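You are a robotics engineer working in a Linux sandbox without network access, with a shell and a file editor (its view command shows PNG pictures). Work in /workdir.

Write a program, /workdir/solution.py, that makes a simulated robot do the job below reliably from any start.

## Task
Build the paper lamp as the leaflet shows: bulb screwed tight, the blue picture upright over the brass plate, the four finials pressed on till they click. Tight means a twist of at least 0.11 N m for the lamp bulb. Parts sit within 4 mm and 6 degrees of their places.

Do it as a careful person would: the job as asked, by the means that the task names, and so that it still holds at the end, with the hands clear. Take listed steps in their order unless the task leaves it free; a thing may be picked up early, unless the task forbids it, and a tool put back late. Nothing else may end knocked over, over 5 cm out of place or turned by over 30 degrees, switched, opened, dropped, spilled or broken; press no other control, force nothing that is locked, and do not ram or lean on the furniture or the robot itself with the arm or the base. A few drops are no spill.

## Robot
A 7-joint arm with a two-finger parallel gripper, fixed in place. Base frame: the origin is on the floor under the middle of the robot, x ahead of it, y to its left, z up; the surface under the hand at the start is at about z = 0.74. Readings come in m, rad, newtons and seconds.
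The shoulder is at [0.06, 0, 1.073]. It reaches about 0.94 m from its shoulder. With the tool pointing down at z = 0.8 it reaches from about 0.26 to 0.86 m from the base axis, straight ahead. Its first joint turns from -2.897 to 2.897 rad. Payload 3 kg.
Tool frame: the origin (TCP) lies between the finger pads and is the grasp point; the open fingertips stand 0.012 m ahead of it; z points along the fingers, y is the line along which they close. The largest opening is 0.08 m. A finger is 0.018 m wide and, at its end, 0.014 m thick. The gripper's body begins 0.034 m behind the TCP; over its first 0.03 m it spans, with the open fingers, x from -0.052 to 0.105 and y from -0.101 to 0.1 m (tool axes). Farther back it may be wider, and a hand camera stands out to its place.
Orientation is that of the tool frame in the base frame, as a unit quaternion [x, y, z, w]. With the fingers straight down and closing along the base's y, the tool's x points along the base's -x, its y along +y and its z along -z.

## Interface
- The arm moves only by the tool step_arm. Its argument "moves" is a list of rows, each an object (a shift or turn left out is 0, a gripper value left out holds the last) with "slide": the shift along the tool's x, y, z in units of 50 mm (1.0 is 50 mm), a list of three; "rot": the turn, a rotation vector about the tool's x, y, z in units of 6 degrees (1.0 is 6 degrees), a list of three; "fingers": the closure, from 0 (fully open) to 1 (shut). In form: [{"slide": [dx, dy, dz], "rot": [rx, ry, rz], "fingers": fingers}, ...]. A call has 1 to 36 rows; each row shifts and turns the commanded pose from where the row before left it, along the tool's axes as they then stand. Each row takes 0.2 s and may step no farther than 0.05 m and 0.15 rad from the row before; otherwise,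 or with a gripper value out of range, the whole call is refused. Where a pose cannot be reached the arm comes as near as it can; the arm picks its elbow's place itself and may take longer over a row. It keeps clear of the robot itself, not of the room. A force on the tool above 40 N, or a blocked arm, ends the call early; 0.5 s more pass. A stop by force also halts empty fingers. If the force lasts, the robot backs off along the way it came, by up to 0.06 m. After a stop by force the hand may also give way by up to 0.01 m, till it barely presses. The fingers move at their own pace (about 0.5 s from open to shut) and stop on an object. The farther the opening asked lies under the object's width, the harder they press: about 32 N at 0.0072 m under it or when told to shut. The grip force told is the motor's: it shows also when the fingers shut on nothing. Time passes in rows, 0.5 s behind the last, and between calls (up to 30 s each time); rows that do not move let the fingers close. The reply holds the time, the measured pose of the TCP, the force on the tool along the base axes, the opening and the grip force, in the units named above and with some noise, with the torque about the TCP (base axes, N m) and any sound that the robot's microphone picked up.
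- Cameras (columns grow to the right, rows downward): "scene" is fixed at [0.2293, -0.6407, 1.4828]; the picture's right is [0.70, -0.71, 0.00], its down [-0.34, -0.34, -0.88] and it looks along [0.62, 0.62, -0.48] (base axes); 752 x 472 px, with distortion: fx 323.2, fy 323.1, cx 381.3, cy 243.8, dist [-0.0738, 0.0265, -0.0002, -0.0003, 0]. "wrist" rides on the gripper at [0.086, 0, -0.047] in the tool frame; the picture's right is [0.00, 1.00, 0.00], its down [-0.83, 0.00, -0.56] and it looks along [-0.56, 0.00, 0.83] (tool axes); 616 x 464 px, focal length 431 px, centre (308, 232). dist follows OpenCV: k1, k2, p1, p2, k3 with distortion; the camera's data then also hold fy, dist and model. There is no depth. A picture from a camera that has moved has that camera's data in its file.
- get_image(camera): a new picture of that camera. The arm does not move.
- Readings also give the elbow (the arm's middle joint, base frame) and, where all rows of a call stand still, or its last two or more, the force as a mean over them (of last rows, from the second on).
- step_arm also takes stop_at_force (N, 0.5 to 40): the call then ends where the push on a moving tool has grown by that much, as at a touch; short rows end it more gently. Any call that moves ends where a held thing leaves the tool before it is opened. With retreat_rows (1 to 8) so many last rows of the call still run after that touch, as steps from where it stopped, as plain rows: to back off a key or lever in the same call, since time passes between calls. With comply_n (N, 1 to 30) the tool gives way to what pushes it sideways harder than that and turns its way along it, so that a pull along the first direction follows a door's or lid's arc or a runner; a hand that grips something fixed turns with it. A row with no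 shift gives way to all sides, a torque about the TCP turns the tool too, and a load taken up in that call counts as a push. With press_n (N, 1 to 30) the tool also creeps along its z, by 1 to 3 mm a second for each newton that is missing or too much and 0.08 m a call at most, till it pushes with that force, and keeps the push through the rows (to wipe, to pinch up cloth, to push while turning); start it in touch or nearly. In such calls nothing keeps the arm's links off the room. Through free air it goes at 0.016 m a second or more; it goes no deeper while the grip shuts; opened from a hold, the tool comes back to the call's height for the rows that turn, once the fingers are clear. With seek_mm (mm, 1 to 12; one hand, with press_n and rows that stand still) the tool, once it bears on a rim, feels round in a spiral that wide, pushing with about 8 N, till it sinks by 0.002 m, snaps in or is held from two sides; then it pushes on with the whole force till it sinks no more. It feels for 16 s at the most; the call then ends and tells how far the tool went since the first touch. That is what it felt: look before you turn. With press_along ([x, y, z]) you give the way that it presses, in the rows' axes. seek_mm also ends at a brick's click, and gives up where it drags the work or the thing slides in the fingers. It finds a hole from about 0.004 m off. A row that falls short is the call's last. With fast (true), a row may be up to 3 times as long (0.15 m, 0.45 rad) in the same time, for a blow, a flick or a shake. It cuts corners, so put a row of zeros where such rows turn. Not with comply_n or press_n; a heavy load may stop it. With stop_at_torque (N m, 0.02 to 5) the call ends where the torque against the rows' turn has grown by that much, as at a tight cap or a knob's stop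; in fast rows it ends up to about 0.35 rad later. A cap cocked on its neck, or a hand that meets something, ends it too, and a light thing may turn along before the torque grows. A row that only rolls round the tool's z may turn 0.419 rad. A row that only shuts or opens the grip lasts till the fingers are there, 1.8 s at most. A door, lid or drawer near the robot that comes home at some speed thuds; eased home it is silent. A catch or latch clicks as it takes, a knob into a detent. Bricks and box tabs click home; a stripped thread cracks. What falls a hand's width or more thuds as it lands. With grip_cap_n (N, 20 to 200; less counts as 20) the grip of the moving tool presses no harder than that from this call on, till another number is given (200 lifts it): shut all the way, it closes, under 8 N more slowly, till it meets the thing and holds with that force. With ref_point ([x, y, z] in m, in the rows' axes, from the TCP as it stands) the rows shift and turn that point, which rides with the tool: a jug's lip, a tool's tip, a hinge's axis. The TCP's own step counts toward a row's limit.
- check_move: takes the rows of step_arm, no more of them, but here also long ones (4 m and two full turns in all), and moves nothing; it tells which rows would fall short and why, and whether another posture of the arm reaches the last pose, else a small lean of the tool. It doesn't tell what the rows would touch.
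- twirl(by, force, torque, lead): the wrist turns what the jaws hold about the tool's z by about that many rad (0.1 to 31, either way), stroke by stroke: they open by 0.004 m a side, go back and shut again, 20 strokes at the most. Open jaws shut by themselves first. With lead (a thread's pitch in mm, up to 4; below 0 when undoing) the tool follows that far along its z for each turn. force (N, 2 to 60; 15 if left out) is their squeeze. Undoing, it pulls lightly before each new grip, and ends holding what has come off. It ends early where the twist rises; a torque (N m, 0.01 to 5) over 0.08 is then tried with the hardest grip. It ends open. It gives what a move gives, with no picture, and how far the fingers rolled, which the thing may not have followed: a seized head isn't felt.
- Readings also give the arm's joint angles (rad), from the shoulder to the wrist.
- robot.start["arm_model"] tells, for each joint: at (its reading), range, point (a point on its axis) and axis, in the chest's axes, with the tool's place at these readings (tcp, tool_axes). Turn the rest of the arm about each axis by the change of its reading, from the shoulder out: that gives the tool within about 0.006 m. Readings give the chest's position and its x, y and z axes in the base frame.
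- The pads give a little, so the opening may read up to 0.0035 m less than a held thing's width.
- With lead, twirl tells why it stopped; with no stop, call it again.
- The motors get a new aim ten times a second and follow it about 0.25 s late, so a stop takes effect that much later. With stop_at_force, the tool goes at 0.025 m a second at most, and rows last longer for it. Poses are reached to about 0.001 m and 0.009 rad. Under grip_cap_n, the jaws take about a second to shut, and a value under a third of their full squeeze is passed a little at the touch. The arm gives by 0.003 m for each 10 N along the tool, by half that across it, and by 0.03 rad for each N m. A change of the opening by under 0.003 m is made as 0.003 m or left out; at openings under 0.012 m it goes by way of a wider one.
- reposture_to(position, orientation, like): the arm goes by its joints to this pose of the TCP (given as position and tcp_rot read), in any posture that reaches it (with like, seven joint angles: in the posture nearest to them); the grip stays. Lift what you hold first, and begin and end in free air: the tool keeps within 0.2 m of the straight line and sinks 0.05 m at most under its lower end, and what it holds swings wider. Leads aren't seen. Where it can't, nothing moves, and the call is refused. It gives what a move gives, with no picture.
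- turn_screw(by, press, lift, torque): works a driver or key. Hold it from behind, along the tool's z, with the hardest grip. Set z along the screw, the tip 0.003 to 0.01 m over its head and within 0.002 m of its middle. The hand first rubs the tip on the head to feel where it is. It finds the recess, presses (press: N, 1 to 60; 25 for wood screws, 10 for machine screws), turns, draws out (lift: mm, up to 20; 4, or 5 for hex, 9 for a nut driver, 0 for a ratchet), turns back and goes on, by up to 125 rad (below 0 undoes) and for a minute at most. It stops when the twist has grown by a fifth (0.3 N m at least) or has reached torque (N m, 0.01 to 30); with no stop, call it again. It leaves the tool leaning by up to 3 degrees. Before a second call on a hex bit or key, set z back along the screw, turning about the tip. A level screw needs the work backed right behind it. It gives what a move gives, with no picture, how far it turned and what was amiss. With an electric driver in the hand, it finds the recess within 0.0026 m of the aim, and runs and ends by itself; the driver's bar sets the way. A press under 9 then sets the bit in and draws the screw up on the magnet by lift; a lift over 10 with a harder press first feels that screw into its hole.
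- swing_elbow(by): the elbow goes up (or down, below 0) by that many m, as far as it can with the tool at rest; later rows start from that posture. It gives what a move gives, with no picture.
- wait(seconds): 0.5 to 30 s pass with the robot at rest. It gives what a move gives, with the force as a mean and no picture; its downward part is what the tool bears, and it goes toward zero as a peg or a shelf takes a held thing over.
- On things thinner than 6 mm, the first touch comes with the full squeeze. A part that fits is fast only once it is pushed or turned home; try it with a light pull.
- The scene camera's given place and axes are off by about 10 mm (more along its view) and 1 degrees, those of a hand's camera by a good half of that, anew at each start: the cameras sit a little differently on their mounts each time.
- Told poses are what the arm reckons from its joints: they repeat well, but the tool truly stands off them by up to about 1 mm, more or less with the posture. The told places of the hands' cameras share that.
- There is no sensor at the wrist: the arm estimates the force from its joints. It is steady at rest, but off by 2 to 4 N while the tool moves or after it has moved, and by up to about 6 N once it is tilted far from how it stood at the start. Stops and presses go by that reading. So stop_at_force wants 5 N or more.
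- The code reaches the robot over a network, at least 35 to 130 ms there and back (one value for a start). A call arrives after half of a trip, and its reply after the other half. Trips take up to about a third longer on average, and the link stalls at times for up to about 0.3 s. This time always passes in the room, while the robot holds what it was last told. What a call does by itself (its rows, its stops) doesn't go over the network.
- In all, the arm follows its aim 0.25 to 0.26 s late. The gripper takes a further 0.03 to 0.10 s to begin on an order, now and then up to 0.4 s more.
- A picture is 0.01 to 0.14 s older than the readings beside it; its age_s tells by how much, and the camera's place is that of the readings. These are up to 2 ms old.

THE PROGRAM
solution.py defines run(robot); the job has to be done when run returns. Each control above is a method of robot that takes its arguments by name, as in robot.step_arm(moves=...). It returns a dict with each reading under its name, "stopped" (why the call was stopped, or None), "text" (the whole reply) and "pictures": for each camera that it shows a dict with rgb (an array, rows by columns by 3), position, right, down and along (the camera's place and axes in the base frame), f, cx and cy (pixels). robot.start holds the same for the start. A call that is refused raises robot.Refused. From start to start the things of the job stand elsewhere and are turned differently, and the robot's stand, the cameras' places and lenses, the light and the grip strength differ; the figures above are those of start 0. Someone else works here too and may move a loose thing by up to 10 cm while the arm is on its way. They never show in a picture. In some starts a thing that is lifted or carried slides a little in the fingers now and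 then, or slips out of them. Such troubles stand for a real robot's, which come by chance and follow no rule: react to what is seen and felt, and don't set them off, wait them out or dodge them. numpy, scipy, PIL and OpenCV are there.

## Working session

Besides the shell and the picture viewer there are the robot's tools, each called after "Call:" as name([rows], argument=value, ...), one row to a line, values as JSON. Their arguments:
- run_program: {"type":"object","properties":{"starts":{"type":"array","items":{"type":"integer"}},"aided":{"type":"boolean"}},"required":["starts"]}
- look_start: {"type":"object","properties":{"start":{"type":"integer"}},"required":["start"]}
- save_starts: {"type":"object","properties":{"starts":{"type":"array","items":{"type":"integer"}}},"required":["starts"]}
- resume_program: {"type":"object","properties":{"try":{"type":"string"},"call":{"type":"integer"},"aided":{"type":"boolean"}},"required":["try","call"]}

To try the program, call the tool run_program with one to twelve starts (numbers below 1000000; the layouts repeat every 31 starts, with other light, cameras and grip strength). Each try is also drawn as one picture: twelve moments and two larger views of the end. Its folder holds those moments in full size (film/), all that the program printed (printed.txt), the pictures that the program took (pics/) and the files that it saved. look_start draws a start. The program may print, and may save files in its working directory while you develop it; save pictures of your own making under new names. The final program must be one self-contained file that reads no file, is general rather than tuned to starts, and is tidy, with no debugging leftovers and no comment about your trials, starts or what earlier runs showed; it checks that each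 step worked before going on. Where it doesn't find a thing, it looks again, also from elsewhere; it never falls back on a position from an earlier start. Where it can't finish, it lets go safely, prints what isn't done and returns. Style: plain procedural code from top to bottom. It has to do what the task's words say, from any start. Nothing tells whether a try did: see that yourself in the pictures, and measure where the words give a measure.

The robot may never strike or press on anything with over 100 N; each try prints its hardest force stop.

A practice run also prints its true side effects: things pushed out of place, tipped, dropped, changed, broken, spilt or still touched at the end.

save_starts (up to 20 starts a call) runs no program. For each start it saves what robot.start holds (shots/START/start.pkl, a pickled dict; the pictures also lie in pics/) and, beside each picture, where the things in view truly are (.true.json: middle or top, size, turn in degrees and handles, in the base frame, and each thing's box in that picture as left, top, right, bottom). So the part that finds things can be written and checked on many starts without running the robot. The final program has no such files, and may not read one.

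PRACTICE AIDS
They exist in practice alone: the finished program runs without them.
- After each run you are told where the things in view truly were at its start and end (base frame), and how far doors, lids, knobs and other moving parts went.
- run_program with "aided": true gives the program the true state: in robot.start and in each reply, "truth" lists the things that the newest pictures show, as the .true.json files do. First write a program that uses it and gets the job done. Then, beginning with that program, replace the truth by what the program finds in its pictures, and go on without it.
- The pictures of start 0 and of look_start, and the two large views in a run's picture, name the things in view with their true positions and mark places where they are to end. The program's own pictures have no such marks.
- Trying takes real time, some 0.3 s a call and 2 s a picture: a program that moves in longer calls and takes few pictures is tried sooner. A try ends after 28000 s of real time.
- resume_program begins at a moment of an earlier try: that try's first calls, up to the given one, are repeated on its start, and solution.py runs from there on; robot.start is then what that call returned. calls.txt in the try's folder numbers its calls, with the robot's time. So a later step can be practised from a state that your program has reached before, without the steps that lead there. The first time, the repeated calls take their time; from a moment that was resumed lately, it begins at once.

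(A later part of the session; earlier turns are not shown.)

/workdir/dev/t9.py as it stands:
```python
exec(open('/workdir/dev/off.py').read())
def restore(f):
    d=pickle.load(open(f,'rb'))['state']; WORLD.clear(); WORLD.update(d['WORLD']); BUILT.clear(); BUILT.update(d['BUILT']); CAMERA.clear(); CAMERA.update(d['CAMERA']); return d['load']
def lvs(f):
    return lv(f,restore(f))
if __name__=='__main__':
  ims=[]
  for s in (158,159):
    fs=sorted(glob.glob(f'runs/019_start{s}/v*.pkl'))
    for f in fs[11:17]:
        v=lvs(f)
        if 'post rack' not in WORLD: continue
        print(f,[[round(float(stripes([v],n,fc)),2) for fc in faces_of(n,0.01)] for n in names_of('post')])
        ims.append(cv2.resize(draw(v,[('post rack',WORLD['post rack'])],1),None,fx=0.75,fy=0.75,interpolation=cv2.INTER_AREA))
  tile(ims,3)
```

```bash
cd /workdir && cat src/50_handle.py
```

```text
# ---------------------------------------------------------------- taking and putting

# How each kind is held: the height of the grip on its axis, its width there, the room for the open
# fingers, and the turns about its axis and the pitches (degrees) that the hand may take.
GRIPS = {
    "base": (0.0155, 0.032, 0.02, range(0, 360, 30), (0, 15, 30)),
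    "bulb": (0.047, 0.038, 0.018, (0, 180), (25, 35, 45, 55, 65, 75, 85)),
    "post": (0.152, 0.02, 0.016, (0, 90, 180, 270), (0, 15, 30, 45)),
    "panel": (0.136, 0.005, 0.025, (0, 180), (0, 10, 20)),
    "frame": (0.048, 0.014, 0.026, (0, 180), (0, 15, 30)),
    "finial": (0.013, 0.018, 0.016, (0, 180), (0, 15, 45, 60, 75, 90, 105)),
}
# How far each kind goes down from its first touch of the lamp to its seat.
DEPTHS = {"bulb": 0.011, "post": 0.016, "panel": 0.16, "frame": 0.023, "finial": 0.011}
HOVER = 0.032     # how high over that first touch the load is brought before it is lowered
LOOSE = 0.002     # how high a finial stays on its peg until it is pressed
# Where the load feels for its way in, from the place where that should be.
TAPS = [size * heading(yaw * DEG) for size, yaws in ((0, [0]), (0.002, [90, 270, 0, 180]), (0, [0]),
                                                     (0.003, [45, 225, 135, 315]), (0.004, [90, 270, 0, 180])) for yaw in yaws]
# Things that lie: the height of their middle on the axis, and the ways to hold them if they only have to be moved,
# the surest first: the place along the axis, the opening, and the skews and rolls (degrees) that the hand may take.
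LYING = {
    "finial": (0.015, [(0, 0.034, (0, 15, -15), [0]), (0.001, 0.05, (90, 75, 105), [0]), (-0.002, 0.026, [0], [0]),
                       (-0.001, 0.044, (30, 45, 60, -30, -45, -60), [0])]),
    "bulb": (0.047, [(0, 0.056, (0, 15, -15), [0]), (0, 0.052, (0, 15, -15, 30, -30), (0, 10, -10, 20, -20)),
                     (-0.014, 0.08, [90], [0]), (0, 0.052, (42, -42), (0, 12, -12))]),
}


def on_table(name, pose):
    return kind_of(name) in RESTS and pose[2, 3] < TABLE + 0.05


def open_width(name):
    return sum(GRIPS[kind_of(name)][1:3])


def clear_of_table(name, grip, width):
    """A grip, raised as far as the tips of the open fingers need."""
    tool = WORLD[name] @ grip
    lowest = apply(tool, np.c_[CORNERS * (0.009, width / 2 + 0.014), np.full(4, 0.012)])[:, 2].min()
    return invert(WORLD[name]) @ shift(Z * max(TABLE + 0.002 - lowest, 0)) @ tool


def grips_for(name):
    """The tool poses, in a part's own axes, by which it can be taken and set in its seat."""
    height, _, _, spins, pitches = GRIPS[kind_of(name)]
    pitches = np.unique([pitches, np.negative(pitches)]) * DEG
    heights = np.maximum(height, 0.0035 + 0.012 * np.abs(np.cos(pitches)) + 0.009 * np.abs(np.sin(pitches)))
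    if kind_of(name) == "finial" and WORLD[name][2, 2] > 0.9:
        spins, heights = range(0, 360, 45), heights + 0.001
    ahead = shift(X * 0.007 * (kind_of(name) == "panel"))      # so the hand's back and its camera clear the pegs
    grips = [from_above(Z * height, spin * DEG, pitch) @ ahead for spin in spins for pitch, height in zip(pitches, heights)]
    return [clear_of_table(name, grip, open_width(name)) for grip in grips if (WORLD[name] @ grip)[2, 2] < -0.3]


def middle_of(name):
    """A level pose in the middle of a lying finial or of the bulb's globe, heading along its axis."""
    pose = WORLD[name]
    return upright(*apply(pose, Z * LYING[kind_of(name)][0]), np.arctan2(pose[1, 2], pose[0, 2]))


def shifting_grips(name):
    """Sets of grips by which a lying thing can be moved, each with its opening; the surest come first."""
    middle = invert(WORLD[name]) @ middle_of(name)
    for along, width, skews, rolls in LYING[kind_of(name)][1]:
        yield [clear_of_table(name, middle @ from_above(X * along, (skew + side) * DEG, pitch * DEG) @ turn(X * roll * DEG), width)
               for skew in skews for side in (0, 180) for pitch in range(-45, 46, 15) for roll in rolls], width


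def tip_grips(width):
    """Grips on the bulb by the fingertips, which reach farthest: random ones, drawn ever closer round those with most room."""
    limits = np.array([42 * DEG, 60 * DEG, 30 * DEG, 0.006])      # skew, pitch, roll, offset along the pads
    rows = np.c_[DICE.uniform(-limits, limits, (1500, 4)), np.arange(1500) % 2 * np.pi]
    for count in range(14):
        tools = middle_of("bulb") @ [from_above(0 * Z, skew + side, pitch) @ turn(X * roll) @ shift((offset, 0, -0.012))
                                     for skew, pitch, roll, offset, side in rows]
        joints, cost = postures(tools[:, None])
        gap = np.minimum(hand_gap(tools, width, ["bulb"]), arm_gap(joints[:, 0], ["bulb"]))
        best = np.argsort(np.where(np.isfinite(cost), -gap, np.inf))[:40]
        rows = np.tile(rows[best], (8, 1))
        rows[40:, :4] = np.clip(rows[40:, :4] + DICE.normal(0, 0.2 * 0.8 ** count * limits, (280, 4)), -limits, limits)
    return invert(WORLD["bulb"]) @ tools[best]


def take_path(tool):
    """The hand comes along its fingers, or from straight above if they do not close level; then it lifts."""
    back = Z if abs(tool[2, 1]) > 0.05 else -tool[:3, 2]
    return [shift(back * 0.07) @ tool, shift(back * 0.035) @ tool, tool, shift(Z * 0.04) @ tool]


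def put_path(tool, depth):
    return [shift(Z * (depth + HOVER)) @ tool, shift(Z * depth / 2) @ tool, tool, tool @ shift(-Z * 0.03), tool @ shift(-Z * 0.06)]


def leaning(tools):
    return np.arccos(np.clip([-tool[2, 2] for tool in tools], -1, 1))


def rate_takes(tools, width, skip):
    joints, cost = rate_paths([take_path(tool) for tool in tools], width, skip)
    return joints, cost + leaning(tools)


def rate_puts(tools, width, depth, skip):
    joints, cost = rate_paths([put_path(tool, depth) for tool in tools], width, skip)
    return joints, cost + 0.5 * leaning(tools)


def best_transfer(name, grips, width, goals, depth, penalties=0):
    """The best way to bring a thing to one of some goals: its cost, the grip, the joints before it and the goal's index."""
    joints, take_cost = rate_takes([WORLD[name] @ grip for grip in grips], width, [name])
    cost = np.full((len(grips), len(goals)), np.inf)
    for index in np.flatnonzero(np.isfinite(take_cost)):
        there, put_cost = rate_puts([goal @ grips[index] for goal in goals], width, depth, [name])
        cost[index] = take_cost[index] + put_cost + 0.1 * np.abs(there[:, 0] - joints[index, -1]).max(1) + penalties
    index, goal = np.unravel_index(cost.argmin(), cost.shape)
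    return cost[index, goal], grips[index], joints[index, 0], goal


def take(name, grip, width, joints, anyhow=False, lift=0.04):
    """Goes to a thing, looks whether it is still there, grips it and lifts it; anyhow, if it only has to be moved."""
    planned, middle = WORLD[name], middle_of(name) if anyhow else None
    fingers(width)
    travel(take_path(planned @ grip)[0], joints)
    if on_table(name, planned):
        expect(name, [look()])
    elif kind_of(name) != "panel":
        follow(name, [look()], 0.003, STEADY)
    if apart(planned, WORLD[name]) > 0.006 or angle_between(planned, WORLD[name]) > 12 * DEG:
        raise Trouble(f"the {kind_of(name)} has moved")
    if anyhow:      # the hand keeps its planned attitude
        grip = invert(WORLD[name]) @ shift((middle_of(name) - middle)[:3, 3]) @ planned @ grip
    far, near, tool, _ = take_path(WORLD[name] @ grip)
    slide(near)
    arrived = slide(tool, 0.005, stop_at_force=10)
    if not arrived or not -0.0045 < fingers(0) - GRIPS[kind_of(name)][1] < (width if anyhow else 0.0025):
        fingers(width)
        slide(far)
        raise Trouble(f"the fingers did not get hold of the {kind_of(name)}")
    held = invert(measured()) @ WORLD[name]
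    held[1, 3] = invert(grip)[1, 3]
    STATE.update(load=(name, pose_of(invert(grip)[:3, :3], held[:3, 3])), width=opening(), open=width)
    forget(name)
    nudge(Z * lift, 0.01)


def check_load(view):
    """Corrects the pose of an upright load, which may have swung between the pads, or slid down as it hangs or hung.

    Tells whether the view shows how the load sits.
    """
    name, held = STATE["load"]
    tool, pose, kind = view["tool"], view["tool"] @ held, kind_of(name)
    level = upright(*tool[:3, 3], np.arctan2(-tool[0, 1], tool[1, 1]))
    # A post is seen too nearly end on to tell its height; touch tells that.
    play, steps = (0, 0) if kind == "post" else (0.001, 10 if kind == "panel" else 4)
    downs = [-Z, -pose[:3, :3] @ HOMES[name][2, :3]] if kind in LYING else [-Z]
    slides = [0 * Z] + [0.003 * (step + 1) * down for down in downs for step in range(steps)]
    fits = [fit([view], name, shift(way) @ pose, (play / 2, 0.0003, play, 0.002, 0.0005, 0.0005), 0.004, level) for way in slides]
    fits.append(fit([view], name, pose, (0.001, 0.0003, 3 * play, 0.002, 0.03, 0.0005), 0.012, level))
    doubts = [min(5 * np.linalg.norm(way), 0.08) for way in slides] + [0.15]
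    pose, share, _ = fits[np.argmax([share - doubt for (_, share, _), doubt in zip(fits, doubts)])]
    if share > 0.5:
        STATE["load"] = view["load"] = name, invert(tool) @ pose
    return share > 0.5


def check_hold():
    """Sets a panel back in its slot if it has slid far down in the fingers as it was lifted."""
    name, held = STATE["load"]
    check_load(look())
    if apart(held, STATE["load"][1]) > 0.012:
        lower(HOMES[name])
        let_go(HOMES[name])
        raise Trouble("the panel has slid in the fingers")
    STATE["load"] = name, held


def tool_for(pose):
    return pose @ invert(STATE["load"][1])


def height_over(goal):
    return measured()[2, 3] - tool_for(goal)[2, 3]


def hover_over(goal, depth):
    path = put_path(tool_for(goal), depth)
    joints, cost = postures(np.array([path]))
    if np.isinf(cost[0]):
        raise NoWay("the arm does not reach")
    travel(path[0], joints[0, 0])


def enter(goal, depth, floor):
    """Taps round the rim of a seat till the load goes in, down to floor over its goal at the most. Tells whether it did."""
    rim = depth + 0.008
    for aside in TAPS:
        target = goal @ shift(aside)
        slide(tool_for(shift(Z * (rim + 0.008)) @ target), 0.005, stop_at_force=8)
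        for _ in range(3):
            miss = (target - measured() @ STATE["load"][1])[:3, 3]
            nudge(miss * (0.7, 0.7, 0) - Z * 0.002, 0.003)
        if nudge(Z * (floor - height_over(goal)), 0.001, stop_at_force=5) or height_over(goal) < depth - min(depth / 7, 0.006):
            return True
        rim = height_over(goal) + 0.002
        nudge(Z * 0.008, 0.004)
    return False


def lower(goal):
    """Lowers the load till it bears on something, a little more firmly if that is too early. Returns how high it stays."""
    for force in (6, 9, 13):
        if height_over(goal) < 0.02 or nudge(Z * (0.012 - height_over(goal)), 0.004, stop_at_force=force):
            nudge(-Z * (height_over(goal) + 0.008), 0.001, stop_at_force=force)
        if height_over(goal) < 0.0025:
            break
    return height_over(goal)


def insert(goal, depth):
    """Feels the load into a seat, or lifts it clear again. Tells whether it is in."""
    if enter(goal, depth, max(depth - 0.012, 0.001)) and abs(lower(goal)) < min(0.7 * depth, 0.032):
        return True
    nudge(Z * (depth + HOVER - height_over(goal)), 0.005, stop_at_force=15)
    return False


def press_down(force):
    """Pushes straight down, unless the click has been heard already."""
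    if not STATE["snapped"]:
        call("step_arm", moves=[{}] * 10, press_n=force, press_along=(-STATE["aim"][2, :3]).tolist())
        STATE["aim"] = measured()


def push_home(name):
    """Pushes on the top of a loose finial with the end of a finger. Tells whether it clicked."""
    tools = [from_above(apply(WORLD[name], Z * 0.0335), yaw * DEG, pitch * DEG) @ shift((0, 0.006, -0.012))
             for yaw in range(0, 360, 30) for pitch in (0, 10)]
    index, joints = best_path([take_path(tool) for tool in tools], 3 * leaning(tools), 0, [name])
    fingers(0)
    travel(shift(Z * 0.03) @ tools[index], joints[1])
    if not nudge(-Z * 0.036, 0.002, stop_at_force=6):
        for force in (20, 30):
            press_down(force)
    nudge(Z * 0.04, 0.01)
    return STATE["snapped"]


def let_go(pose):
    """Opens the fingers and draws them back, leaving the load at a pose."""
    name, STATE["load"] = STATE["load"][0], None
    WORLD.update(with_parts(name, pose))
    fingers(STATE["open"])
    slide(STATE["aim"] @ shift(-Z * 0.06), 0.015)


def put_down(goal):
    """Sets the load on the table, and sees where it comes to rest."""
    name = STATE["load"][0]
    hover_over(goal, 0)
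    lower(goal)
    let_go(goal)
    expect(name, look_at(goal[:3, 3], np.pi, 75 * DEG, 0.36) if name in ("base", "frame") else [look()], 0.012)


def sight_seat(seat):
    """Brings the load over a seat of the lamp and looks at both; where the lamp does not show, also from elsewhere."""
    name = STATE["load"][0]
    kind = kind_of(name)
    hover_over(WORLD["base"] @ seat, DEPTHS[kind])
    view = look()
    if not check_load(view) and kind == "finial" and on_table(name, HOMES[name]) and STATE["attempt"] < 3:
        raise Trouble("the finial has shifted in the fingers")
    if kind == "finial":
        follow("base", [view], 0.004, STEADY)
    elif kind != "frame" and not follow("base", [view]):       # the frame hides the lamp from the camera
        expect("base", look_at(WORLD["base"][:3, 3], np.pi, 60 * DEG, 0.4))
        hover_over(WORLD["base"] @ seat, DEPTHS[kind])


def park(seat):
    """Leaves the finial in the hand loose on a peg, to be taken again from above."""
    sight_seat(seat)
    goal = shift(Z * LOOSE) @ WORLD["base"] @ seat
    if not enter(goal, DEPTHS["finial"] - LOOSE, 0.0015):
        raise Trouble("the finial does not go onto its peg")
    let_go(goal)


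def put_back():
    """Returns the load to where it was taken from."""
    name = STATE["load"][0]
    home = HOMES[name]
    if on_table(name, home):
        put_down(home)
    elif kind_of(name) == "finial":
        park(invert(WORLD["base"]) @ shift(-Z * LOOSE) @ home)
    else:
        depth = 0.016 if kind_of(name) == "post" else 0.022
        hover_over(home, depth)
        check_load(look())
        if not insert(home, depth):
            raise Trouble(f"the {kind_of(name)} does not go back into its rack")
        let_go(home)


def put_in(seat):
    """Sets the load in a seat of the lamp, and sees that it stays there; a finial has to click."""
    name, STATE["snapped"] = STATE["load"][0], False
    kind = kind_of(name)
    for _ in range(2):
        sight_seat(seat)
        if insert(WORLD["base"] @ seat, DEPTHS[kind]):
            break
    else:
        raise Trouble(f"the {kind} does not go into its seat")
    if kind == "finial":
        press_down(20)
    let_go(WORLD["base"] @ seat)
    if kind == "finial" and not (STATE["snapped"] or push_home(name)):
        raise Trouble("the finial does not click")
    BUILT[name] = seat
    if kind != "finial" and inspect([name]):
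        del BUILT[name]
        forget(name)
        raise Trouble(f"the {kind} is not in its seat")
```

```bash
cd /workdir && cat src/60_job.py; cat dev/lg.sh; cat dev/sh.py; ls runs/031_start431 | head -20
```

```text
# ---------------------------------------------------------------- making room

def spread_out(places, costs, spacing, count):
    """The cheapest of some places, no two of them closer than spacing."""
    chosen = []
    while len(chosen) < count and np.isfinite(costs).any():
        chosen.append(places[costs.argmin()])
        costs = np.where(np.linalg.norm(places - chosen[-1], axis=1) < spacing, np.inf, costs)
    return chosen


def loose_small():
    return [name for name in ("bulb", *FINIALS) if name in WORLD and name not in BUILT]


def foresee(site):
    """Puts a stand-in for the finished lamp at a site, or (None) takes it away. Returns the things that it replaces."""
    WORLD.pop("lamp", None)
    if site is None:
        return ()
    WORLD["lamp"] = site @ shift(-Z * 0.033)
    return "base", "frame", "bulb", *POSTS, *PANELS


def awkwardness(name, site=None):
    """The cost of the best grip on a lying thing: as things stand, or beside the finished lamp at a site."""
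    skip = (name, *foresee(site))
    costs = [rate_takes(WORLD[name] @ grips, width, skip)[1].min() for grips, width in shifting_grips(name)]
    foresee(None)
    return min(cost + 0.4 * rank for rank, cost in enumerate(costs))


def lamp_site():
    """The pose nearest to the base's at which the arm reaches all round the lamp, and past it to the finials."""
    base = WORLD["base"]
    centres = np.vstack([base[:3, 3], STATE["ground"] + Z * base[2, 3]])
    slab = centres[:, None] + np.mgrid[-0.08:0.081:0.02, -0.08:0.081:0.02, -0.025:0].reshape(3, -1).T @ base[:3, :3].T
    radius, moved = np.linalg.norm(centres[:, :2], axis=1), np.linalg.norm(centres - centres[0], axis=1)
    lacks = [radius - 0.73, 0.5 - radius, 0.225 - np.linalg.norm(centres - WORLD["frame"][:3, 3], axis=1),
             0.135 - distances(centres + Z * 0.1, POSTS + PANELS), 0.21 - distances(centres + Z * 0.18, ["leaflet"]),
             centres[:, 0].min() + 0.04 * (moved > 0) - centres[:, 0]]
    blocked = (moved > 0) & (distances(slab, ["post rack", "panel rack", "block", "frame"]).min(1) < 0.012)
    crowded = sum(distances(slab, [name]).min(1) < 0.012 for name in loose_small())
    costs = 10 * np.maximum(lacks, 0).sum(0) + moved + (moved > 0) * (0.02 + 0.05 * crowded) + blocked
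    sites = [pose_of(base[:3, :3], centre) for centre in spread_out(centres, np.where(costs < costs.min() + 0.35, costs, np.inf), 0.035, 20)]
    hemmed_in = [name for name in at_hand(FINIALS) if np.isinf(awkwardness(name))]
    return next((site for site in sites if all(np.isfinite(awkwardness(name, site)) for name in hemmed_in)), sites[0])


def better_places(name, wanted, site):
    """Poses for a lying thing in the most open places, and the cost of taking it there by one of the wanted grips."""
    middle, skip = middle_of(name), (name, *foresee(site))
    others = [other for other in WORLD if other not in (name, "table")]
    places = STATE["ground"] + Z * middle[2, 3]
    free, radius = distances(places, others), np.linalg.norm(places[:, :2], axis=1)
    hand, forearm = places + Z * 0.08, places * (0.8, 0.8, 1) + Z * 0.25
    lacks = [2 * (0.06 - free), 0.12 - distances(hand, others), 0.1 - distances(forearm, others), 0.4 - radius, radius - 0.68]
    places = spread_out(places, np.where(free > 0.02 + GRIPS[kind_of(name)][1], np.maximum(lacks, 0).sum(0), np.inf), 0.08, 5)
    goals = np.array([upright(*place, yaw) for place in places for yaw in np.arange(12) * 30 * DEG]) @ invert(middle) @ WORLD[name]
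    costs = np.min([rate_takes(goals @ grip, open_width(name), skip)[1] for grip in wanted], 0)
    foresee(None)
    return goals, np.minimum(costs, 5)


def drag_bulb(width=0.048):
    """Draws the bulb over the table by the fingertips, the hand turning about its globe, to where a sure grip has room."""
    def dragged(x, y, yaw, pitch):
        return middle @ upright(x, y, 0, yaw) @ turn(tool[:3, 1] * pitch) @ invert(middle)

    pose, middle, grips = WORLD["bulb"], shift(middle_of("bulb")[:3, 3]), tip_grips(width)
    joints, costs = rate_takes(pose @ grips, width, ["bulb"])
    if np.isinf(costs.min()):
        raise Trouble("the hand cannot get at the bulb")
    grip, before, tool = grips[costs.argmin()], joints[costs.argmin(), 0], pose @ grips[costs.argmin()]
    drags = DICE.uniform(-1, 1, (4000, 4)) * (0.08, 0.08, 0.7, 0.6)
    ends = np.array([dragged(*drag[:3], 0) @ pose for drag in drags])
    paths = [[dragged(*drag * part) @ tool for part in (0.15, 0.4, 0.7, 1)] for drag in drags]
    costs = rate_paths([[*path, path[-1] @ shift(-Z * 0.06)] for path in paths], width, ["bulb"])[1]
    costs[gaps(*boxes_of(SHAPES["bulb"], ends), ["bulb", "table"]).min(1) < 0.005] = np.inf
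    costs += 20 * np.linalg.norm(ends[:, :2, 3], axis=1)
    nearest = costs.argsort()[:12]
    for index in nearest:
        WORLD["bulb"] = ends[index]
        costs[index] += min(awkwardness("bulb"), 4)
    WORLD["bulb"], best = pose, nearest[costs[nearest].argmin()]
    if np.isinf(costs[best]):
        raise Trouble("the hand has no room to drag the bulb")
    take("bulb", grip, width, before, anyhow=True, lift=0)
    slide(STATE["aim"] @ invert(tool) @ paths[best][-1], 0.006, stop_at_force=12)
    let_go(ends[best])
    expect("bulb", [look()], 0.012)


def shift_aside(name, wanted, site=None):
    """Lays a thing where the hand can take it by a wanted grip, now or beside the lamp at a site. Tells whether it could."""
    if name == "bulb" and np.isinf(awkwardness(name)):
        drag_bulb()
    goals, costs = better_places(name, wanted, site)
    for grips, width in shifting_grips(name):
        grips = np.array(grips)[np.argsort(rate_takes(WORLD[name] @ grips, width, [name])[1])[:8]]
        cost, grip, joints, index = best_transfer(name, grips, width, goals, 0, costs)
        if np.isfinite(cost):
            take(name, grip, width, joints, anyhow=True)
            put_down(goals[index])
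            return True
    return False


def clear_site(site):
    """Moves the small things that are where the base is to go, or that the hand could not get at beside the lamp."""
    for name in loose_small():
        covered = apart(site, WORLD["base"]) > 0.004 and np.abs(apply(invert(site), middle_of(name)[:3, 3])[:2]).max() < 0.115
        if covered or name != "bulb" and awkwardness(name, site) > 1.8:
            shift_aside(name, sorted(grips_for(name), key=lambda grip: (WORLD[name] @ grip)[2, 2])[:6], site)


def make_room():
    site = lamp_site()
    clear_site(site)
    if apart(site, WORLD["base"]) > 0.004:
        cost, grip, joints, _ = best_transfer("base", grips_for("base"), open_width("base"), [site], 0)
        if np.isinf(cost):
            raise Trouble("the hand cannot get at the base")
        take("base", grip, open_width("base"), joints)
        put_down(site)
        clear_site(WORLD["base"])


# ---------------------------------------------------------------- building

def at_hand(names):
    names = [name for name in names if name in WORLD and name not in BUILT]
    if not names:
        raise Trouble("a part is not to be seen")
    return names


def fetch(names, seats):
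    """Takes the handiest of some parts for the handiest of some seats, and returns that seat; None if there is no way."""
    goals = [WORLD["base"] @ seat for seat in seats]
    plans = [(*best_transfer(name, grips_for(name), open_width(name), goals, DEPTHS[kind_of(name)]), name) for name in at_hand(names)]
    cost, grip, joints, index, name = min(plans, key=lambda plan: plan[0])
    if np.isfinite(cost):
        take(name, grip, open_width(name), joints)
        if name in PANELS and STATE["attempt"] < 2:
            check_hold()
        return seats[index]


def seat_cost(name, grip, seats):
    return rate_puts([WORLD["base"] @ seat @ grip for seat in seats], open_width(name), DEPTHS[kind_of(name)], [name])[1].min()


def lay_ready(names, seats):
    """Lays one of some finials, or the bulb, so that it can be taken by a grip that serves one of the seats."""
    for name in at_hand(names):
        wanted = [grip for grip in grips_for(name) if (WORLD[name] @ grip)[2, 2] < -0.6 and np.isfinite(seat_cost(name, grip, seats))]
        if wanted and shift_aside(name, wanted):
            return
    raise Trouble(f"the hand cannot get at the {kind_of(names[0])}")


def mount(names, seats):
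    seat = fetch(names, seats)
    if seat is None and names == ["bulb"]:
        lay_ready(names, seats)
        seat = fetch(names, seats)
    if seat is None:
        raise Trouble(f"the hand has no way to bring the {kind_of(names[0])} to its seat")
    put_in(seat)


def mount_bulb():
    """The empty base is first set where the whole lamp can be built."""
    make_room()
    mount(["bulb"], spun(shift(Z * 0.01), 18))


def mount_finial(seats, other_seats):
    """A finial lies, so the hand comes to its peg from the side; where it cannot, it changes its grip on another peg."""
    for count in range(3):
        parked = [name for name in at_hand(FINIALS) if not on_table(name, WORLD[name])]
        if count == 0 and STATE["attempt"] in (2, 4) and not parked:      # trouble that comes back may pass with a new lie
            lay_ready(FINIALS, seats + other_seats)
        seat = fetch(parked or FINIALS, seats)
        if seat is not None:
            return put_in(seat)
        seat = fetch(FINIALS, other_seats) if other_seats and not parked else None
        if seat is not None:
            park(seat)
        else:
            lay_ready(FINIALS, seats + other_seats)
    raise Trouble("the hand has no way to bring the finial to its peg")


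def tighten_bulb():
    def above(yaw):
        return from_above(apply(WORLD["bulb"], Z * 0.047), yaw)

    yaws = np.arange(12) * 30 * DEG
    index, joints = best_path([take_path(above(yaw)) for yaw in yaws], 0, open_width("bulb"), ["bulb"])
    fingers(open_width("bulb"))
    travel(take_path(above(yaws[index]))[0], joints[0])
    expect("base", [look()])
    start = above(yaws[index])
    slide(start, 0.005, stop_at_force=10)
    for _ in range(4):
        tight = STATE["tight"] = "rose to the torque" in call("twirl", by=25, force=15, torque=0.2, lead=3)["text"]
        if tight:
            break
    STATE["aim"] = measured()
    sunk = start[2, 3] - measured()[2, 3]
    BUILT["bulb"] = shift(Z * 0.001) if tight else shift(-Z * sunk) @ BUILT["bulb"]
    WORLD.update(with_parts("base", WORLD["base"]))
    fingers(0.06)
    nudge(Z * 0.07)
    if not tight:
        raise Trouble("the bulb does not get tight")


def far_first(seats):
    return sorted(seats, key=lambda seat: -np.linalg.norm((WORLD["base"] @ seat)[:2, 3]))


def spun(seat, count):
    return [seat @ turn(Z * 2 * np.pi * index / count) for index in range(count)]


def recover():
    """Puts back what the hand holds, and looks for the loose things again."""
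    if STATE["load"]:
        put_back()
    if "picture" in STATE:
        look_again()


def persist(step, *arguments):
    """Does a step; after trouble it recovers and tries again."""
    for attempt in range(6):
        STATE["attempt"] = attempt
        try:
            if attempt:
                recover()
            return step(*arguments)
        except Trouble as trouble:
            print(f"Trouble: {trouble}.")
    raise Trouble("the trouble does not pass")


def stand_clear():
    """Puts back what the hand holds, or else sets it on whatever is below, and raises the hand."""
    with suppress(Trouble):
        if STATE["load"]:
            put_back()
    with suppress(Trouble):
        if STATE["load"]:
            nudge(-Z * 0.5, 0.005, stop_at_force=6)
            let_go(measured() @ STATE["load"][1])
    with suppress(Trouble):
        nudge(Z * 0.05, stop_at_force=10)


def build():
    persist(take_stock)
    persist(mount_bulb)
    persist(tighten_bulb)
    corners = [turn(Z * side * QUARTER) @ shift((-0.06, -0.06, 0)) for side in range(4)]
    sides = [turn(Z * side * QUARTER) @ shift((0, -0.06, 0)) for side in range(4)]
    for seat in far_first(corners):
        persist(mount, POSTS, [seat])
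    lattices = [name for name in PANELS if name != STATE["picture"]]
    for seat in far_first(sides[1:]):
        persist(mount, lattices, [seat])
    persist(mount, [STATE["picture"]], sides[:1])
    persist(mount, ["frame"], spun(shift(Z * 0.16), 2))
    sideways = [from_above(Z * 0.013, 0, pitch) for pitch in (QUARTER, -QUARTER)]
    pegs = sorted((spun(shift(Z * 0.172) @ corner, 16) for corner in far_first(corners)),
                  key=lambda seats: -min(seat_cost("finial", grip, seats) for grip in sideways))
    for index, seats in enumerate(pegs):
        persist(mount_finial, seats, sum(pegs[index + 1:], []))


def run(robot):
    STATE.update(robot=robot, reply=robot.start, load=None, snapped=False, tight=False, attempt=0)
    STATE["aim"] = measured()
    load_arm(robot.start)
    CAMERA.update(mount=invert(measured()) @ camera_pose(robot.start["pictures"]["wrist"]), error=np.eye(4))
    WORLD["table"] = shift(Z * TABLE)
    try:
        build()
        missing = inspect(["frame", *FINIALS])
    except Trouble:
        stand_clear()
        missing = [name for name in PARTS if name not in BUILT]
    undone = [f"the {name.replace(':', ' ')} is not in place" for name in missing] + ["the bulb is not tight"] * (not STATE["tight"])
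    print(f"Not done: {'; '.join(undone)}." if undone else "The lamp is built.")
# lg.sh RUNDIR FROM TO [all]: compact log
f=$(ls -d /workdir/runs/*_start$1 | tail -1)/log.txt
awk -v a=$2 -v b=$3 '$1>=a && $1<=b' $f | if [ -n "$4" ]; then cat; else grep -v "picture$" | grep -v "step  \[\|repo  \["; fi | sed "s/stopped in row \([0-9]*\): the force on the tool changed.*/STOP\1/; s/'stop_at_force'/saf/; s/est-true/e-t/; s/tilt est/tilt/; s/  */ /g" | cut -c1-170
# sh.py START n1 n2 ...: overlay of the believed world on logged pictures
__name__='x'
exec(open('/workdir/dev/t9.py').read())
d=sorted(glob.glob(f'/workdir/runs/*{sys.argv[1]}' if '_' in sys.argv[1] else f'/workdir/runs/*_start{sys.argv[1]}'))[-1]; ims=[]
for n in sys.argv[2:]:
    raw=n.endswith('r'); v=lvs(d+'/v%03d.pkl'%int(n.rstrip('r')))
    things=[('base',WORLD['base'])] if 'base' in WORLD else []
    things+=[(k,p) for k,p in WORLD.items() if kind_of(k) in('finial','bulb','frame') and k not in BUILT]
    if v['load']: things.append((v['load'][0],v['tool']@v['load'][1]))
    im=draw(v,[] if raw else things,1); cv2.putText(im,n,(5,20),0,0.7,(0,255,255),2); ims.append(im)
tile(ims,2,'/tmp/m2.png')
calls.txt
film
film.png
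log.txt
pics
printed.txt
solution.py
stock.pk
v005.pkl
v008.pkl
v011.pkl
v014.pkl
v017.pkl
v020.pkl
v023.pkl
v026.pkl
v029.pkl
v032.pkl
v035.pkl
v038.pkl
```

```bash
cd /workdir && bash dev/lg.sh 431 500 660 all | cut -c1-200; ls runs/031_start431/*.pkl | awk -F/ '{printf "%s ",$3}' | tail -c 900
```

```text
 500.8 #253 repo [ 455.8 78.7 1134.3] F [ 2. 2. -0.] g 29.7 
 504.3 #255 picture
 504.3 follow base True [(0.93, 1539)] 
 504.3 sits panel:1 True (0.89, 160)
 504.3 TAKE panel:0 at [ 565.13 -169.16 746.01] lean 0 skew 0 w 30
 504.3 #256 step [ 455.8 78.8 1134.3] F [ 2. 2. -0.] g 29.7 
 505.5 #257 repo [ 565.5 -162.2 951.6] F [2. 1. 1.] g 29.7 
 507.7 #258 step [ 565.7 -161.8 917. ] F [1. 0. 1.] g 29.7 
 508.6 #259 step {saf: 10} [ 565.6 -161.8 881.6] F [ 2. 0. -0.] g 29.7 
 510.8 #260 step [ 565.4 -161.7 881.6] F [2. 0. 0.] g 4.6 
 511.8 #261 step [ 565.6 -161.6 921.9] F [ 1. 0. -2.] g 4.6 
 514.6 #263 picture
 514.6 load panel:0 [(0.94, 116), (0.84, 102), (0.69, 88), (0.68, 87), (0.6, 83), (0.61, 84), (0.68, 95), (0.64, 85), (0.58, 81), (0.62, 83), (0.64, 83), (0.97, 116)] cha
 514.6 #264 step [ 564.7 -162.1 1160.2] F [ 1. 1. -1.] g 4.6 
 517.5 #265 repo [ 595.6 45.4 1160. ] F [2. 1. 0.] g 4.6 
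 521.5 #266 step [ 595.7 45.1 1101.2] F [1. 0. 0.] g 4.6 
 523.7 #268 picture
 523.7 load panel:0 [(0.95, 328), (0.89, 316), (0.83, 302), (0.83, 302), (0.8, 295), (0.77, 292), (0.76, 285), (0.77, 282), (0.8, 292), (0.83, 285), (0.84, 292), (0.97, 3
 523.7 follow base True [(0.84, 851)] 
 523.7 #269 step {saf: 8} [ 595.2 45.2 1084.9] F [1. 1. 1.] g 4.6 
 525.4 #270 step [ 593.8 44.3 1083. ] F [2. 1. 0.] g 4.6 
 526.1 #271 step [ 595.2 45.2 1081.1] F [2. 0. 0.] g 4.6 
 526.9 #272 step [ 593.7 44.4 1079. ] F [ 2. -1. 1.] g 4.6 
 527.7 #273 step {saf: 5} [ 594.6 44.7 1056.2] F [ 0. 0. -0.] g 4.6 
 532.8 enter True 147.3
 532.8 #274 step {saf: 6} [594.2 44.7 919.5] F [0. 2. 1.] g 4.6 
 540.2 #275 step {saf: 6} [594.8 44.1 909.9] F [0. 0. 0.] g 4.6 ['STOP16
 543.9 lower rest 1.0
 543.9 #276 step [594.4 44.6 909.7] F [0. 1. 0.] g 29.7 
 544.9 #277 step [593.8 44.6 969.6] F [ 2. -1. -1.] g 29.7 
 546.2 #278 repo [ 455. 78.3 1134.5] F [1. 1. 0.] g 29.7 
 550.0 #280 picture
 550.0 follow base True [(0.93, 1559)] 
 550.0 sits panel:0 True (0.96, 189)
 550.0 TAKE frame at [532.61 468.98 740. ] lean 0 skew 0 w 40
 550.0 #281 step [ 455.4 78.3 1134.5] F [1. 1. 0.] g 39.6 
 551.7 #282 repo [533. 469. 857.2] F [ 2. 0. -0.] g 39.6 
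 557.1 #284 picture
 557.1 follow frame True [(0.73, 1005)] 
 557.1 #285 step [533.2 469.7 822.9] F [-0. -1. 1.] g 39.6 
 558.2 #286 step {saf: 10} [532.9 470. 787.5] F [2. 1. 1.] g 39.6 
 560.4 #287 step [532.9 470. 787.4] F [2. 2. 1.] g 13.8 
 561.3 #288 step [533.2 468.7 827.8] F [ 1. 0. -2.] g 13.8 
 562.9 #289 step [ 532.8 469.3 1040.2] F [ 2. 1. -3.] g 13.8 
 565.2 #290 repo [ 544.6 77.7 1035.5] F [ 1. 0. -1.] g 13.8 
 569.1 #292 picture
 569.1 load frame [(0.92, 634), (0.93, 635), (0.93, 636), (0.08, 72), (0.14, 133), (0.92, 628)] change [-0.9 -0.12 0.45] [-0.03 0. -0. ] 
 569.1 #293 step {saf: 8} [ 544.7 76.8 1019.8] F [ 0. 1. -2.] g 13.8 
 570.7 #294 step [ 543.9 78. 1017.4] F [ 1. 1. -1.] g 13.8 
 571.5 #295 step [ 545.2 77.3 1016.2] F [ 1. 1. -0.] g 13.8 
 572.2 #296 step [ 543.9 78. 1013.7] F [ 1. 1. -1.] g 13.8 
 573.0 #297 step {saf: 5} [544.4 77.4 992. ] F [ 2. -0. -1.] g 13.8 
 578.0 enter True 11.1
 578.0 #298 step {saf: 6} [545. 77.6 981.7] F [ 1. -1. 1.] g 13.8 ['STOP14
 581.3 lower rest 0.8
 581.3 #299 step [545. 77.6 981.7] F [ 1. -0. 1.] g 39.8 
 582.3 #300 step [ 544. 77.3 1041.4] F [ 2. 1. -1.] g 39.8 
 583.8 #301 repo [ 456. 77.6 1134.3] F [ 1. 1. -0.] g 39.8 
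 587.4 #303 picture
 587.4 follow base True [(0.85, 1269)] 
 587.4 sits frame True (0.78, 676)
 587.4 TAKE finial:3 at [742.77 254.25 748.99] lean 15 skew 0 w 34
 587.4 #304 step [ 456.1 77.7 1134.3] F [ 1. 1. -0.] g 33.8 
 590.2 #305 repo [716.7 274.2 920.4] F [2. 0. 1.] g 33.8 
 594.0 #306 step [717. 274.6 824.3] F [ 0. -0. 1.] g 33.8 
 596.6 #308 picture
 596.6 follow finial:3 True [(0.81, 150)] 
 596.6 #309 step [725.5 268.8 790.3] F [ 1. -0. 0.] g 33.8 
 597.7 #310 step {saf: 10} [732.4 263.7 755.9] F [2. 0. 1.] g 33.8 
 599.7 #311 step [732.4 263.6 755.9] F [2. 0. 1.] g 17.3 
 600.6 #312 step [732.5 262.8 795.4] F [ 2. -0. -1.] g 17.0 
 602.2 #313 step [732.2 263.4 956.1] F [2. 0. 0.] g 0.0 ['heard: thud', 'stopped in row 5: the held thing left the tool; the commanded pose is now t']
 604.4 #314 step [732.4 263.4 956.4] F [1. 0. 0.] g 34.0 
 605.3 PRINT Trouble: the finial slipped out of the fingers.
 605.3 #315 repo [ 442.6 188.3 1210.2] F [2. 0. 0.] g 34.0 
 609.6 #317 picture
 609.6 #318 repo [ 488.6 -112.2 1210.5] F [2. 1. 2.] g 34.0 
 612.8 #320 picture
 612.8 #321 repo [ 703.2 -241.6 1208.9] F [2. 0. 1.] g 34.0 
 616.2 #323 picture
 616.2 #324 repo [ 763.3 15. 1208.7] F [1. 0. 1.] g 34.0 
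 619.0 #326 picture
 619.0 #327 repo [ 717.7 260.7 1209.6] F [ 1. -1. -0.] g 34.0 
 622.7 #329 picture
 622.7 #330 repo [ 584.5 491. 1210. ] F [ 2. -0. 1.] g 34.0 
 625.5 #332 picture
 625.5 #333 repo [ 342. 470.3 1210.3] F [ 2. -1. 1.] g 34.0 
 628.8 #335 picture
 628.8 follow base True [(0.74, 2433)] 
 628.8 follow finial:0 True [(0.98, 168)] 
 628.8 follow finial:1 True [(0.96, 304)] 
 628.8 follow finial:2 True [(0.99, 305)] 
 628.8 #336 repo [688.5 264.7 991.8] F [ 1. 1. -0.] g 34.0 
 636.7 #338 picture
 636.7 follow finial:3 False [(0.17, 19)] 
 636.7 search finial:3 True [(0.97, 408), (0.62, 263)] [685.66 267.5 749. ]
 636.7 TAKE finial:1 at [589.07 265.24 748.99] lean 30 skew 0 w 34
 636.7 #339 step [689.1 263.7 992.2] F [ 1. 1. -1.] g 34.0 
 639.4 #340 repo [638.4 249.3 818.5] F [ 1. -0. -0.] g 34.0 
 641.7 #342 picture
 641.7 follow finial:1 True [(0.81, 148)] 
 641.7 #343 step [620.7 254.6 787.6] F [ 1. 0. -0.] g 34.0 
 642.8 #344 step {saf: 10} [604.6 260.5 757.2] F [ 1. -0. 1.] g 34.0 
 644.7 #345 step [604.5 260.5 757. ] F [ 1. -0. 1.] g 17.0 
 645.7 #346 step [603.8 260.7 796.8] F [ 1. 0. -2.] g 17.0 
 647.2 #347 step [ 603.2 260.1 1040.5] F [ 1. 1. -1.] g 17.0 
 649.8 #348 repo [ 630.8 99.4 1040.2] F [-1. -1. -1.] g 17.0 
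 655.1 #349 step [ 630.7 99.3 1005.4] F [-1. -1. -0.] g 17.0 
 657.4 #351 picture
 657.4 load finial:1 [(0.82, 74), (0.63, 85), (0.58, 81), (0.48, 81), (0.45, 80), (0.75, 67), (0.47, 68), (0.65, 106), (0.61, 107), (0.55, 77)] change [-1.11 0.02 -0.76] 
 657.4 follow base False [(0.24, 216)] 
 657.4 #352 step {saf: 8} [630.7 99.2 988.7] F [ 1. -1. -0.] g 17.0 
 659.0 #353 step [630.5 99.5 986.4] F [ 1. -1. 0.] g 17.0 
 659.7 #354 step [630.8 99.2 983.9] F [ 1. -1. -1.] g 17.0 
v026.pkl v029.pkl v032.pkl v035.pkl v038.pkl v041.pkl v044.pkl v048.pkl v053.pkl v063.pkl v075.pkl v079.pkl v088.pkl v097.pkl v108.pkl v112.pkl v121.pkl v132.pkl v136.pkl v145.pkl v156.pkl v160.pkl v169.pkl v180.pkl v188.pkl v193.pkl v205.pkl v213.pkl v218.pkl v230.pkl v238.pkl v243.pkl v255.pkl v263.pkl v268.pkl v280.pkl v284.pkl v292.pkl v303.pkl v308.pkl v317.pkl v320.pkl v323.pkl v326.pkl v329.pkl v332.pkl v335.pkl v338.pkl v342.pkl v351.pkl v366.pkl v376.pkl v394.pkl v406.pkl v424.pkl v437.pkl v441.pkl v451.pkl v539.pkl v634.pkl v637.pkl v640.pkl v643.pkl v646.pkl v649.pkl v652.pkl v655.pkl v658.pkl v661.pkl v664.pkl v667.pkl v670.pkl v673.pkl v676.pkl v679.pkl v682.pkl v685.pkl v688.pkl v691.pkl v694.pkl v697.pkl v700.pkl v703.pkl v706.pkl v709.pkl v712.pkl v715.pkl v718.pkl v721.pkl v724.pkl v727.pkl v730.pkl v733.pkl v736.pkl v739.pkl v742.pkl v745.pkl v748.pkl v751.pkl v754.pkl 
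```

```bash
cd /workdir && python3 dev/sh.py 431 303 335 351 376 406 451 && cat runs/031_start431/printed.txt | tail -30
```

```text
605 Trouble: the finial slipped out of the fingers.
999 Trouble: the finial does not go into its seat.
1045 Trouble: the base is not to be seen.
1087 Trouble: the base is not to be seen.
1129 Trouble: the base is not to be seen.
1170 Trouble: the base is not to be seen.
1211 Trouble: the base is not to be seen.
1221 Not done: the finial 3 is not in place.
```

View /tmp/m2.png

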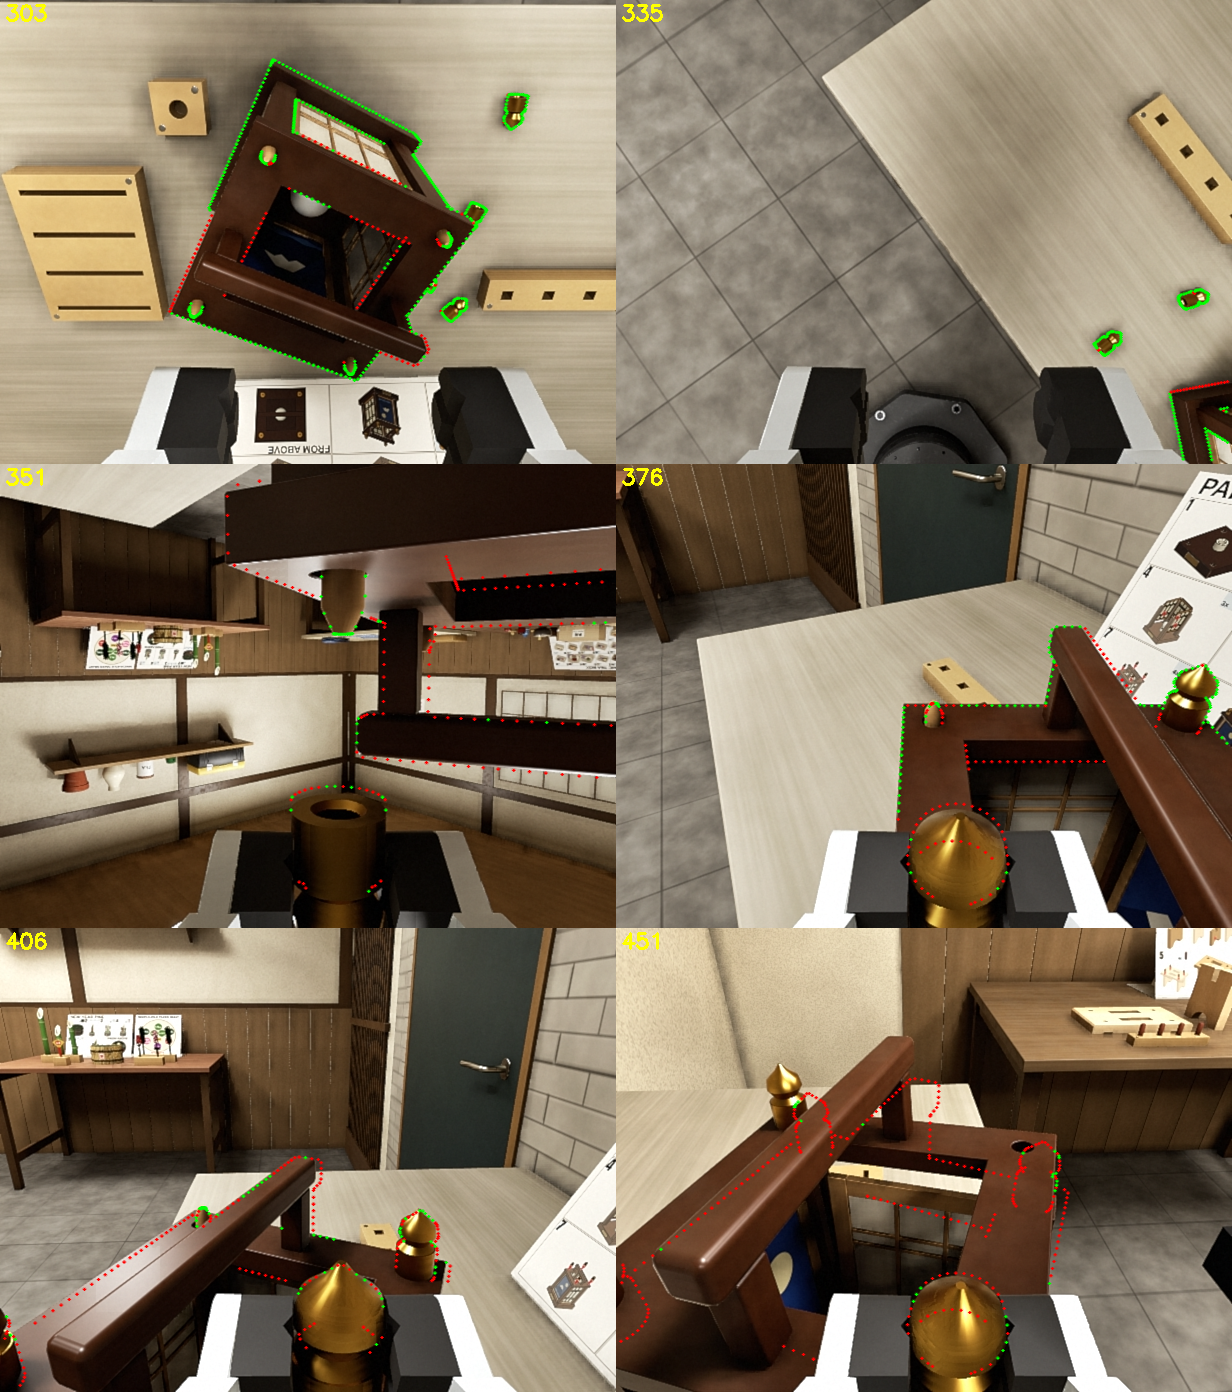

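```bash
cd /workdir && bash dev/lg.sh 431 743 822 all | cut -c1-200; python3 dev/sh.py 431 424 437 441 634 643 646
```

```text
 743.8 #406 picture
 743.8 load finial:2 [(0.74, 72), (0.58, 51), (0.0, 0), (0.39, 32), (0.18, 12), (0.73, 61), (0.39, 34), (0.19, 22), (0.17, 26), (0.75, 73)] change [ 0.32 -0.02 0.2 ] [-0.
 743.8 follow base False [(0.45, 289)] 
 743.8 #407 step {saf: 8} [572.2 -9.3 987.2] F [ 1. -2. -1.] g 17.3 
 745.5 #408 step [572.4 -9.4 985. ] F [ 1. -2. -1.] g 17.3 
 746.2 #409 step [572.1 -9.6 982.9] F [ 1. -2. -1.] g 17.3 
 747.0 #410 step [572.1 -9.1 981.6] F [ 1. -2. -2.] g 17.3 
 747.7 #411 step {saf: 5} [572.3 -10.5 962. ] F [ 1. -2. 2.] g 17.3 ['STOP21
 752.7 enter True 2.0
 752.7 #412 step {saf: 6} [572.4 -10.1 961.9] F [ 1. -2. 0.] g 17.3 ['STOP5
 754.3 lower rest 1.9
 754.3 #413 step {'press_n': 20} [571.9 -9.7 956.2] F [-1. -3. 18.] g 16.8 ['heard: snap']
 756.8 #414 step [571.8 -9.8 956.2] F [ 1. -2. 0.] g 33.8 
 758.2 #415 step [567.2 -65.9 948.1] F [-5. -3. 37.] g 35.2 ['heard: pop, pop']
 759.8 TAKE finial:3 at [685.66 267.5 749. ] lean 0 skew 90 w 50
 759.8 #416 step [569.1 -66.7 948. ] F [ 0. -2. -1.] g 49.9 ['heard: snap, thud']
 764.3 #417 step [ 566.9 -65.5 1086.6] F [ 0. -3. -3.] g 49.9 
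 766.6 #418 repo [ 584.9 24.4 1099.9] F [ 2. -2. -1.] g 49.9 
 768.5 #419 repo [ 609.8 90.2 1100.2] F [-0. -1. -1.] g 49.9 
 769.9 #420 repo [ 656.8 160.5 1100. ] F [ 0. -0. -0.] g 49.9 
 771.4 #421 repo [ 700.9 265.8 1100.4] F [ 1. 1. -1.] g 49.9 
 772.8 #422 step [701.3 266.4 824.3] F [2. 0. 0.] g 49.9 
 777.4 #424 picture
 777.4 follow finial:3 True [(0.8, 148)] 
 777.4 #425 step [701.5 265.4 789.3] F [-0. 1. 2.] g 49.9 
 778.4 #426 step {saf: 10} [701.8 265.7 753.8] F [2. 0. 1.] g 49.9 
 780.6 #427 step [701.7 265.7 753.5] F [2. 0. 1.] g 30.6 
 782.0 #428 step [701. 265.7 793.6] F [ 1. 1. -1.] g 30.6 
 783.6 PUT DOWN [551.89 374.17 749. ]
 783.6 #429 step [700.8 265.5 861.2] F [ 1. 1. -0.] g 30.6 
 785.0 #430 repo [569.3 372.8 859.7] F [ 2. 1. -1.] g 30.6 
 787.0 #431 step [567.5 374.1 785.6] F [ 2. -0. -1.] g 30.6 
 788.9 #432 step {saf: 6} [567.6 374.1 765.8] F [ 1. -0. 0.] g 30.6 
 790.6 #433 step {saf: 6} [567.9 374.6 753.4] F [ 0. -0. 1.] g 30.6 ['STOP15
 794.1 lower rest -0.1
 794.1 #434 step [567.9 374.6 753.3] F [ 1. -0. 1.] g 49.5 
 794.9 #435 step [567.8 374. 813.3] F [ 2. 0. -1.] g 49.5 
 797.7 #437 picture
 797.7 follow finial:3 True [(0.81, 154)] 
 797.7 TAKE finial:3 at [552.05 373.8 749. ] lean 0 skew 0 w 34
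 797.7 #438 step [567.8 374.1 813. ] F [ 2. 0. -1.] g 33.6 
 799.2 #439 repo [565.3 374. 823.9] F [ 2. -0. -0.] g 33.6 
 803.4 #441 picture
 803.4 follow finial:3 True [(0.89, 171)] 
 803.4 #442 step [566.5 375. 789.4] F [ 2. 1. -1.] g 33.6 
 804.5 #443 step {saf: 10} [566.6 374.8 753.6] F [1. 1. 0.] g 33.6 
 806.6 #444 step [566.6 374.8 753.5] F [1. 1. 0.] g 16.6 
 807.6 #445 step [566.3 374.8 794.1] F [ 2. 0. -1.] g 16.6 
 809.2 #446 step [ 566. 374.4 1040.1] F [ 1. 1. -3.] g 16.6 
 811.8 #447 repo [520.9 248.3 980.2] F [ 2. 2. -1.] g 16.6 
 813.9 #448 repo [ 517.8 162.9 1040.4] F [ 3. 2. -2.] g 16.6 
 815.9 #449 step [ 518.8 162.8 1001.4] F [ 2. 1. -2.] g 16.6 
 818.1 #451 picture
 818.1 load finial:3 [(0.71, 90), (0.66, 74), (0.31, 31), (0.24, 20), (0.15, 12), (0.5, 57), (0.34, 43), (0.3, 47), (0.1, 17), (0.72, 91)] change [-0.64 -0.08 -0.21] [ 0.
 818.1 follow base False [(0.09, 83)] 
 818.1 #452 step {saf: 8} [518.7 162.7 985.9] F [ 2. 1. -2.] g 16.6 
 819.8 #453 step [518.7 162.8 984.7] F [ 2. 1. -2.] g 16.6 
 820.6 #454 step [518.5 162.6 983.2] F [2. 2. 1.] g 16.6 
 821.3 #455 step [518. 162.4 982.9] F [1. 2. 5.] g 16.6 
```

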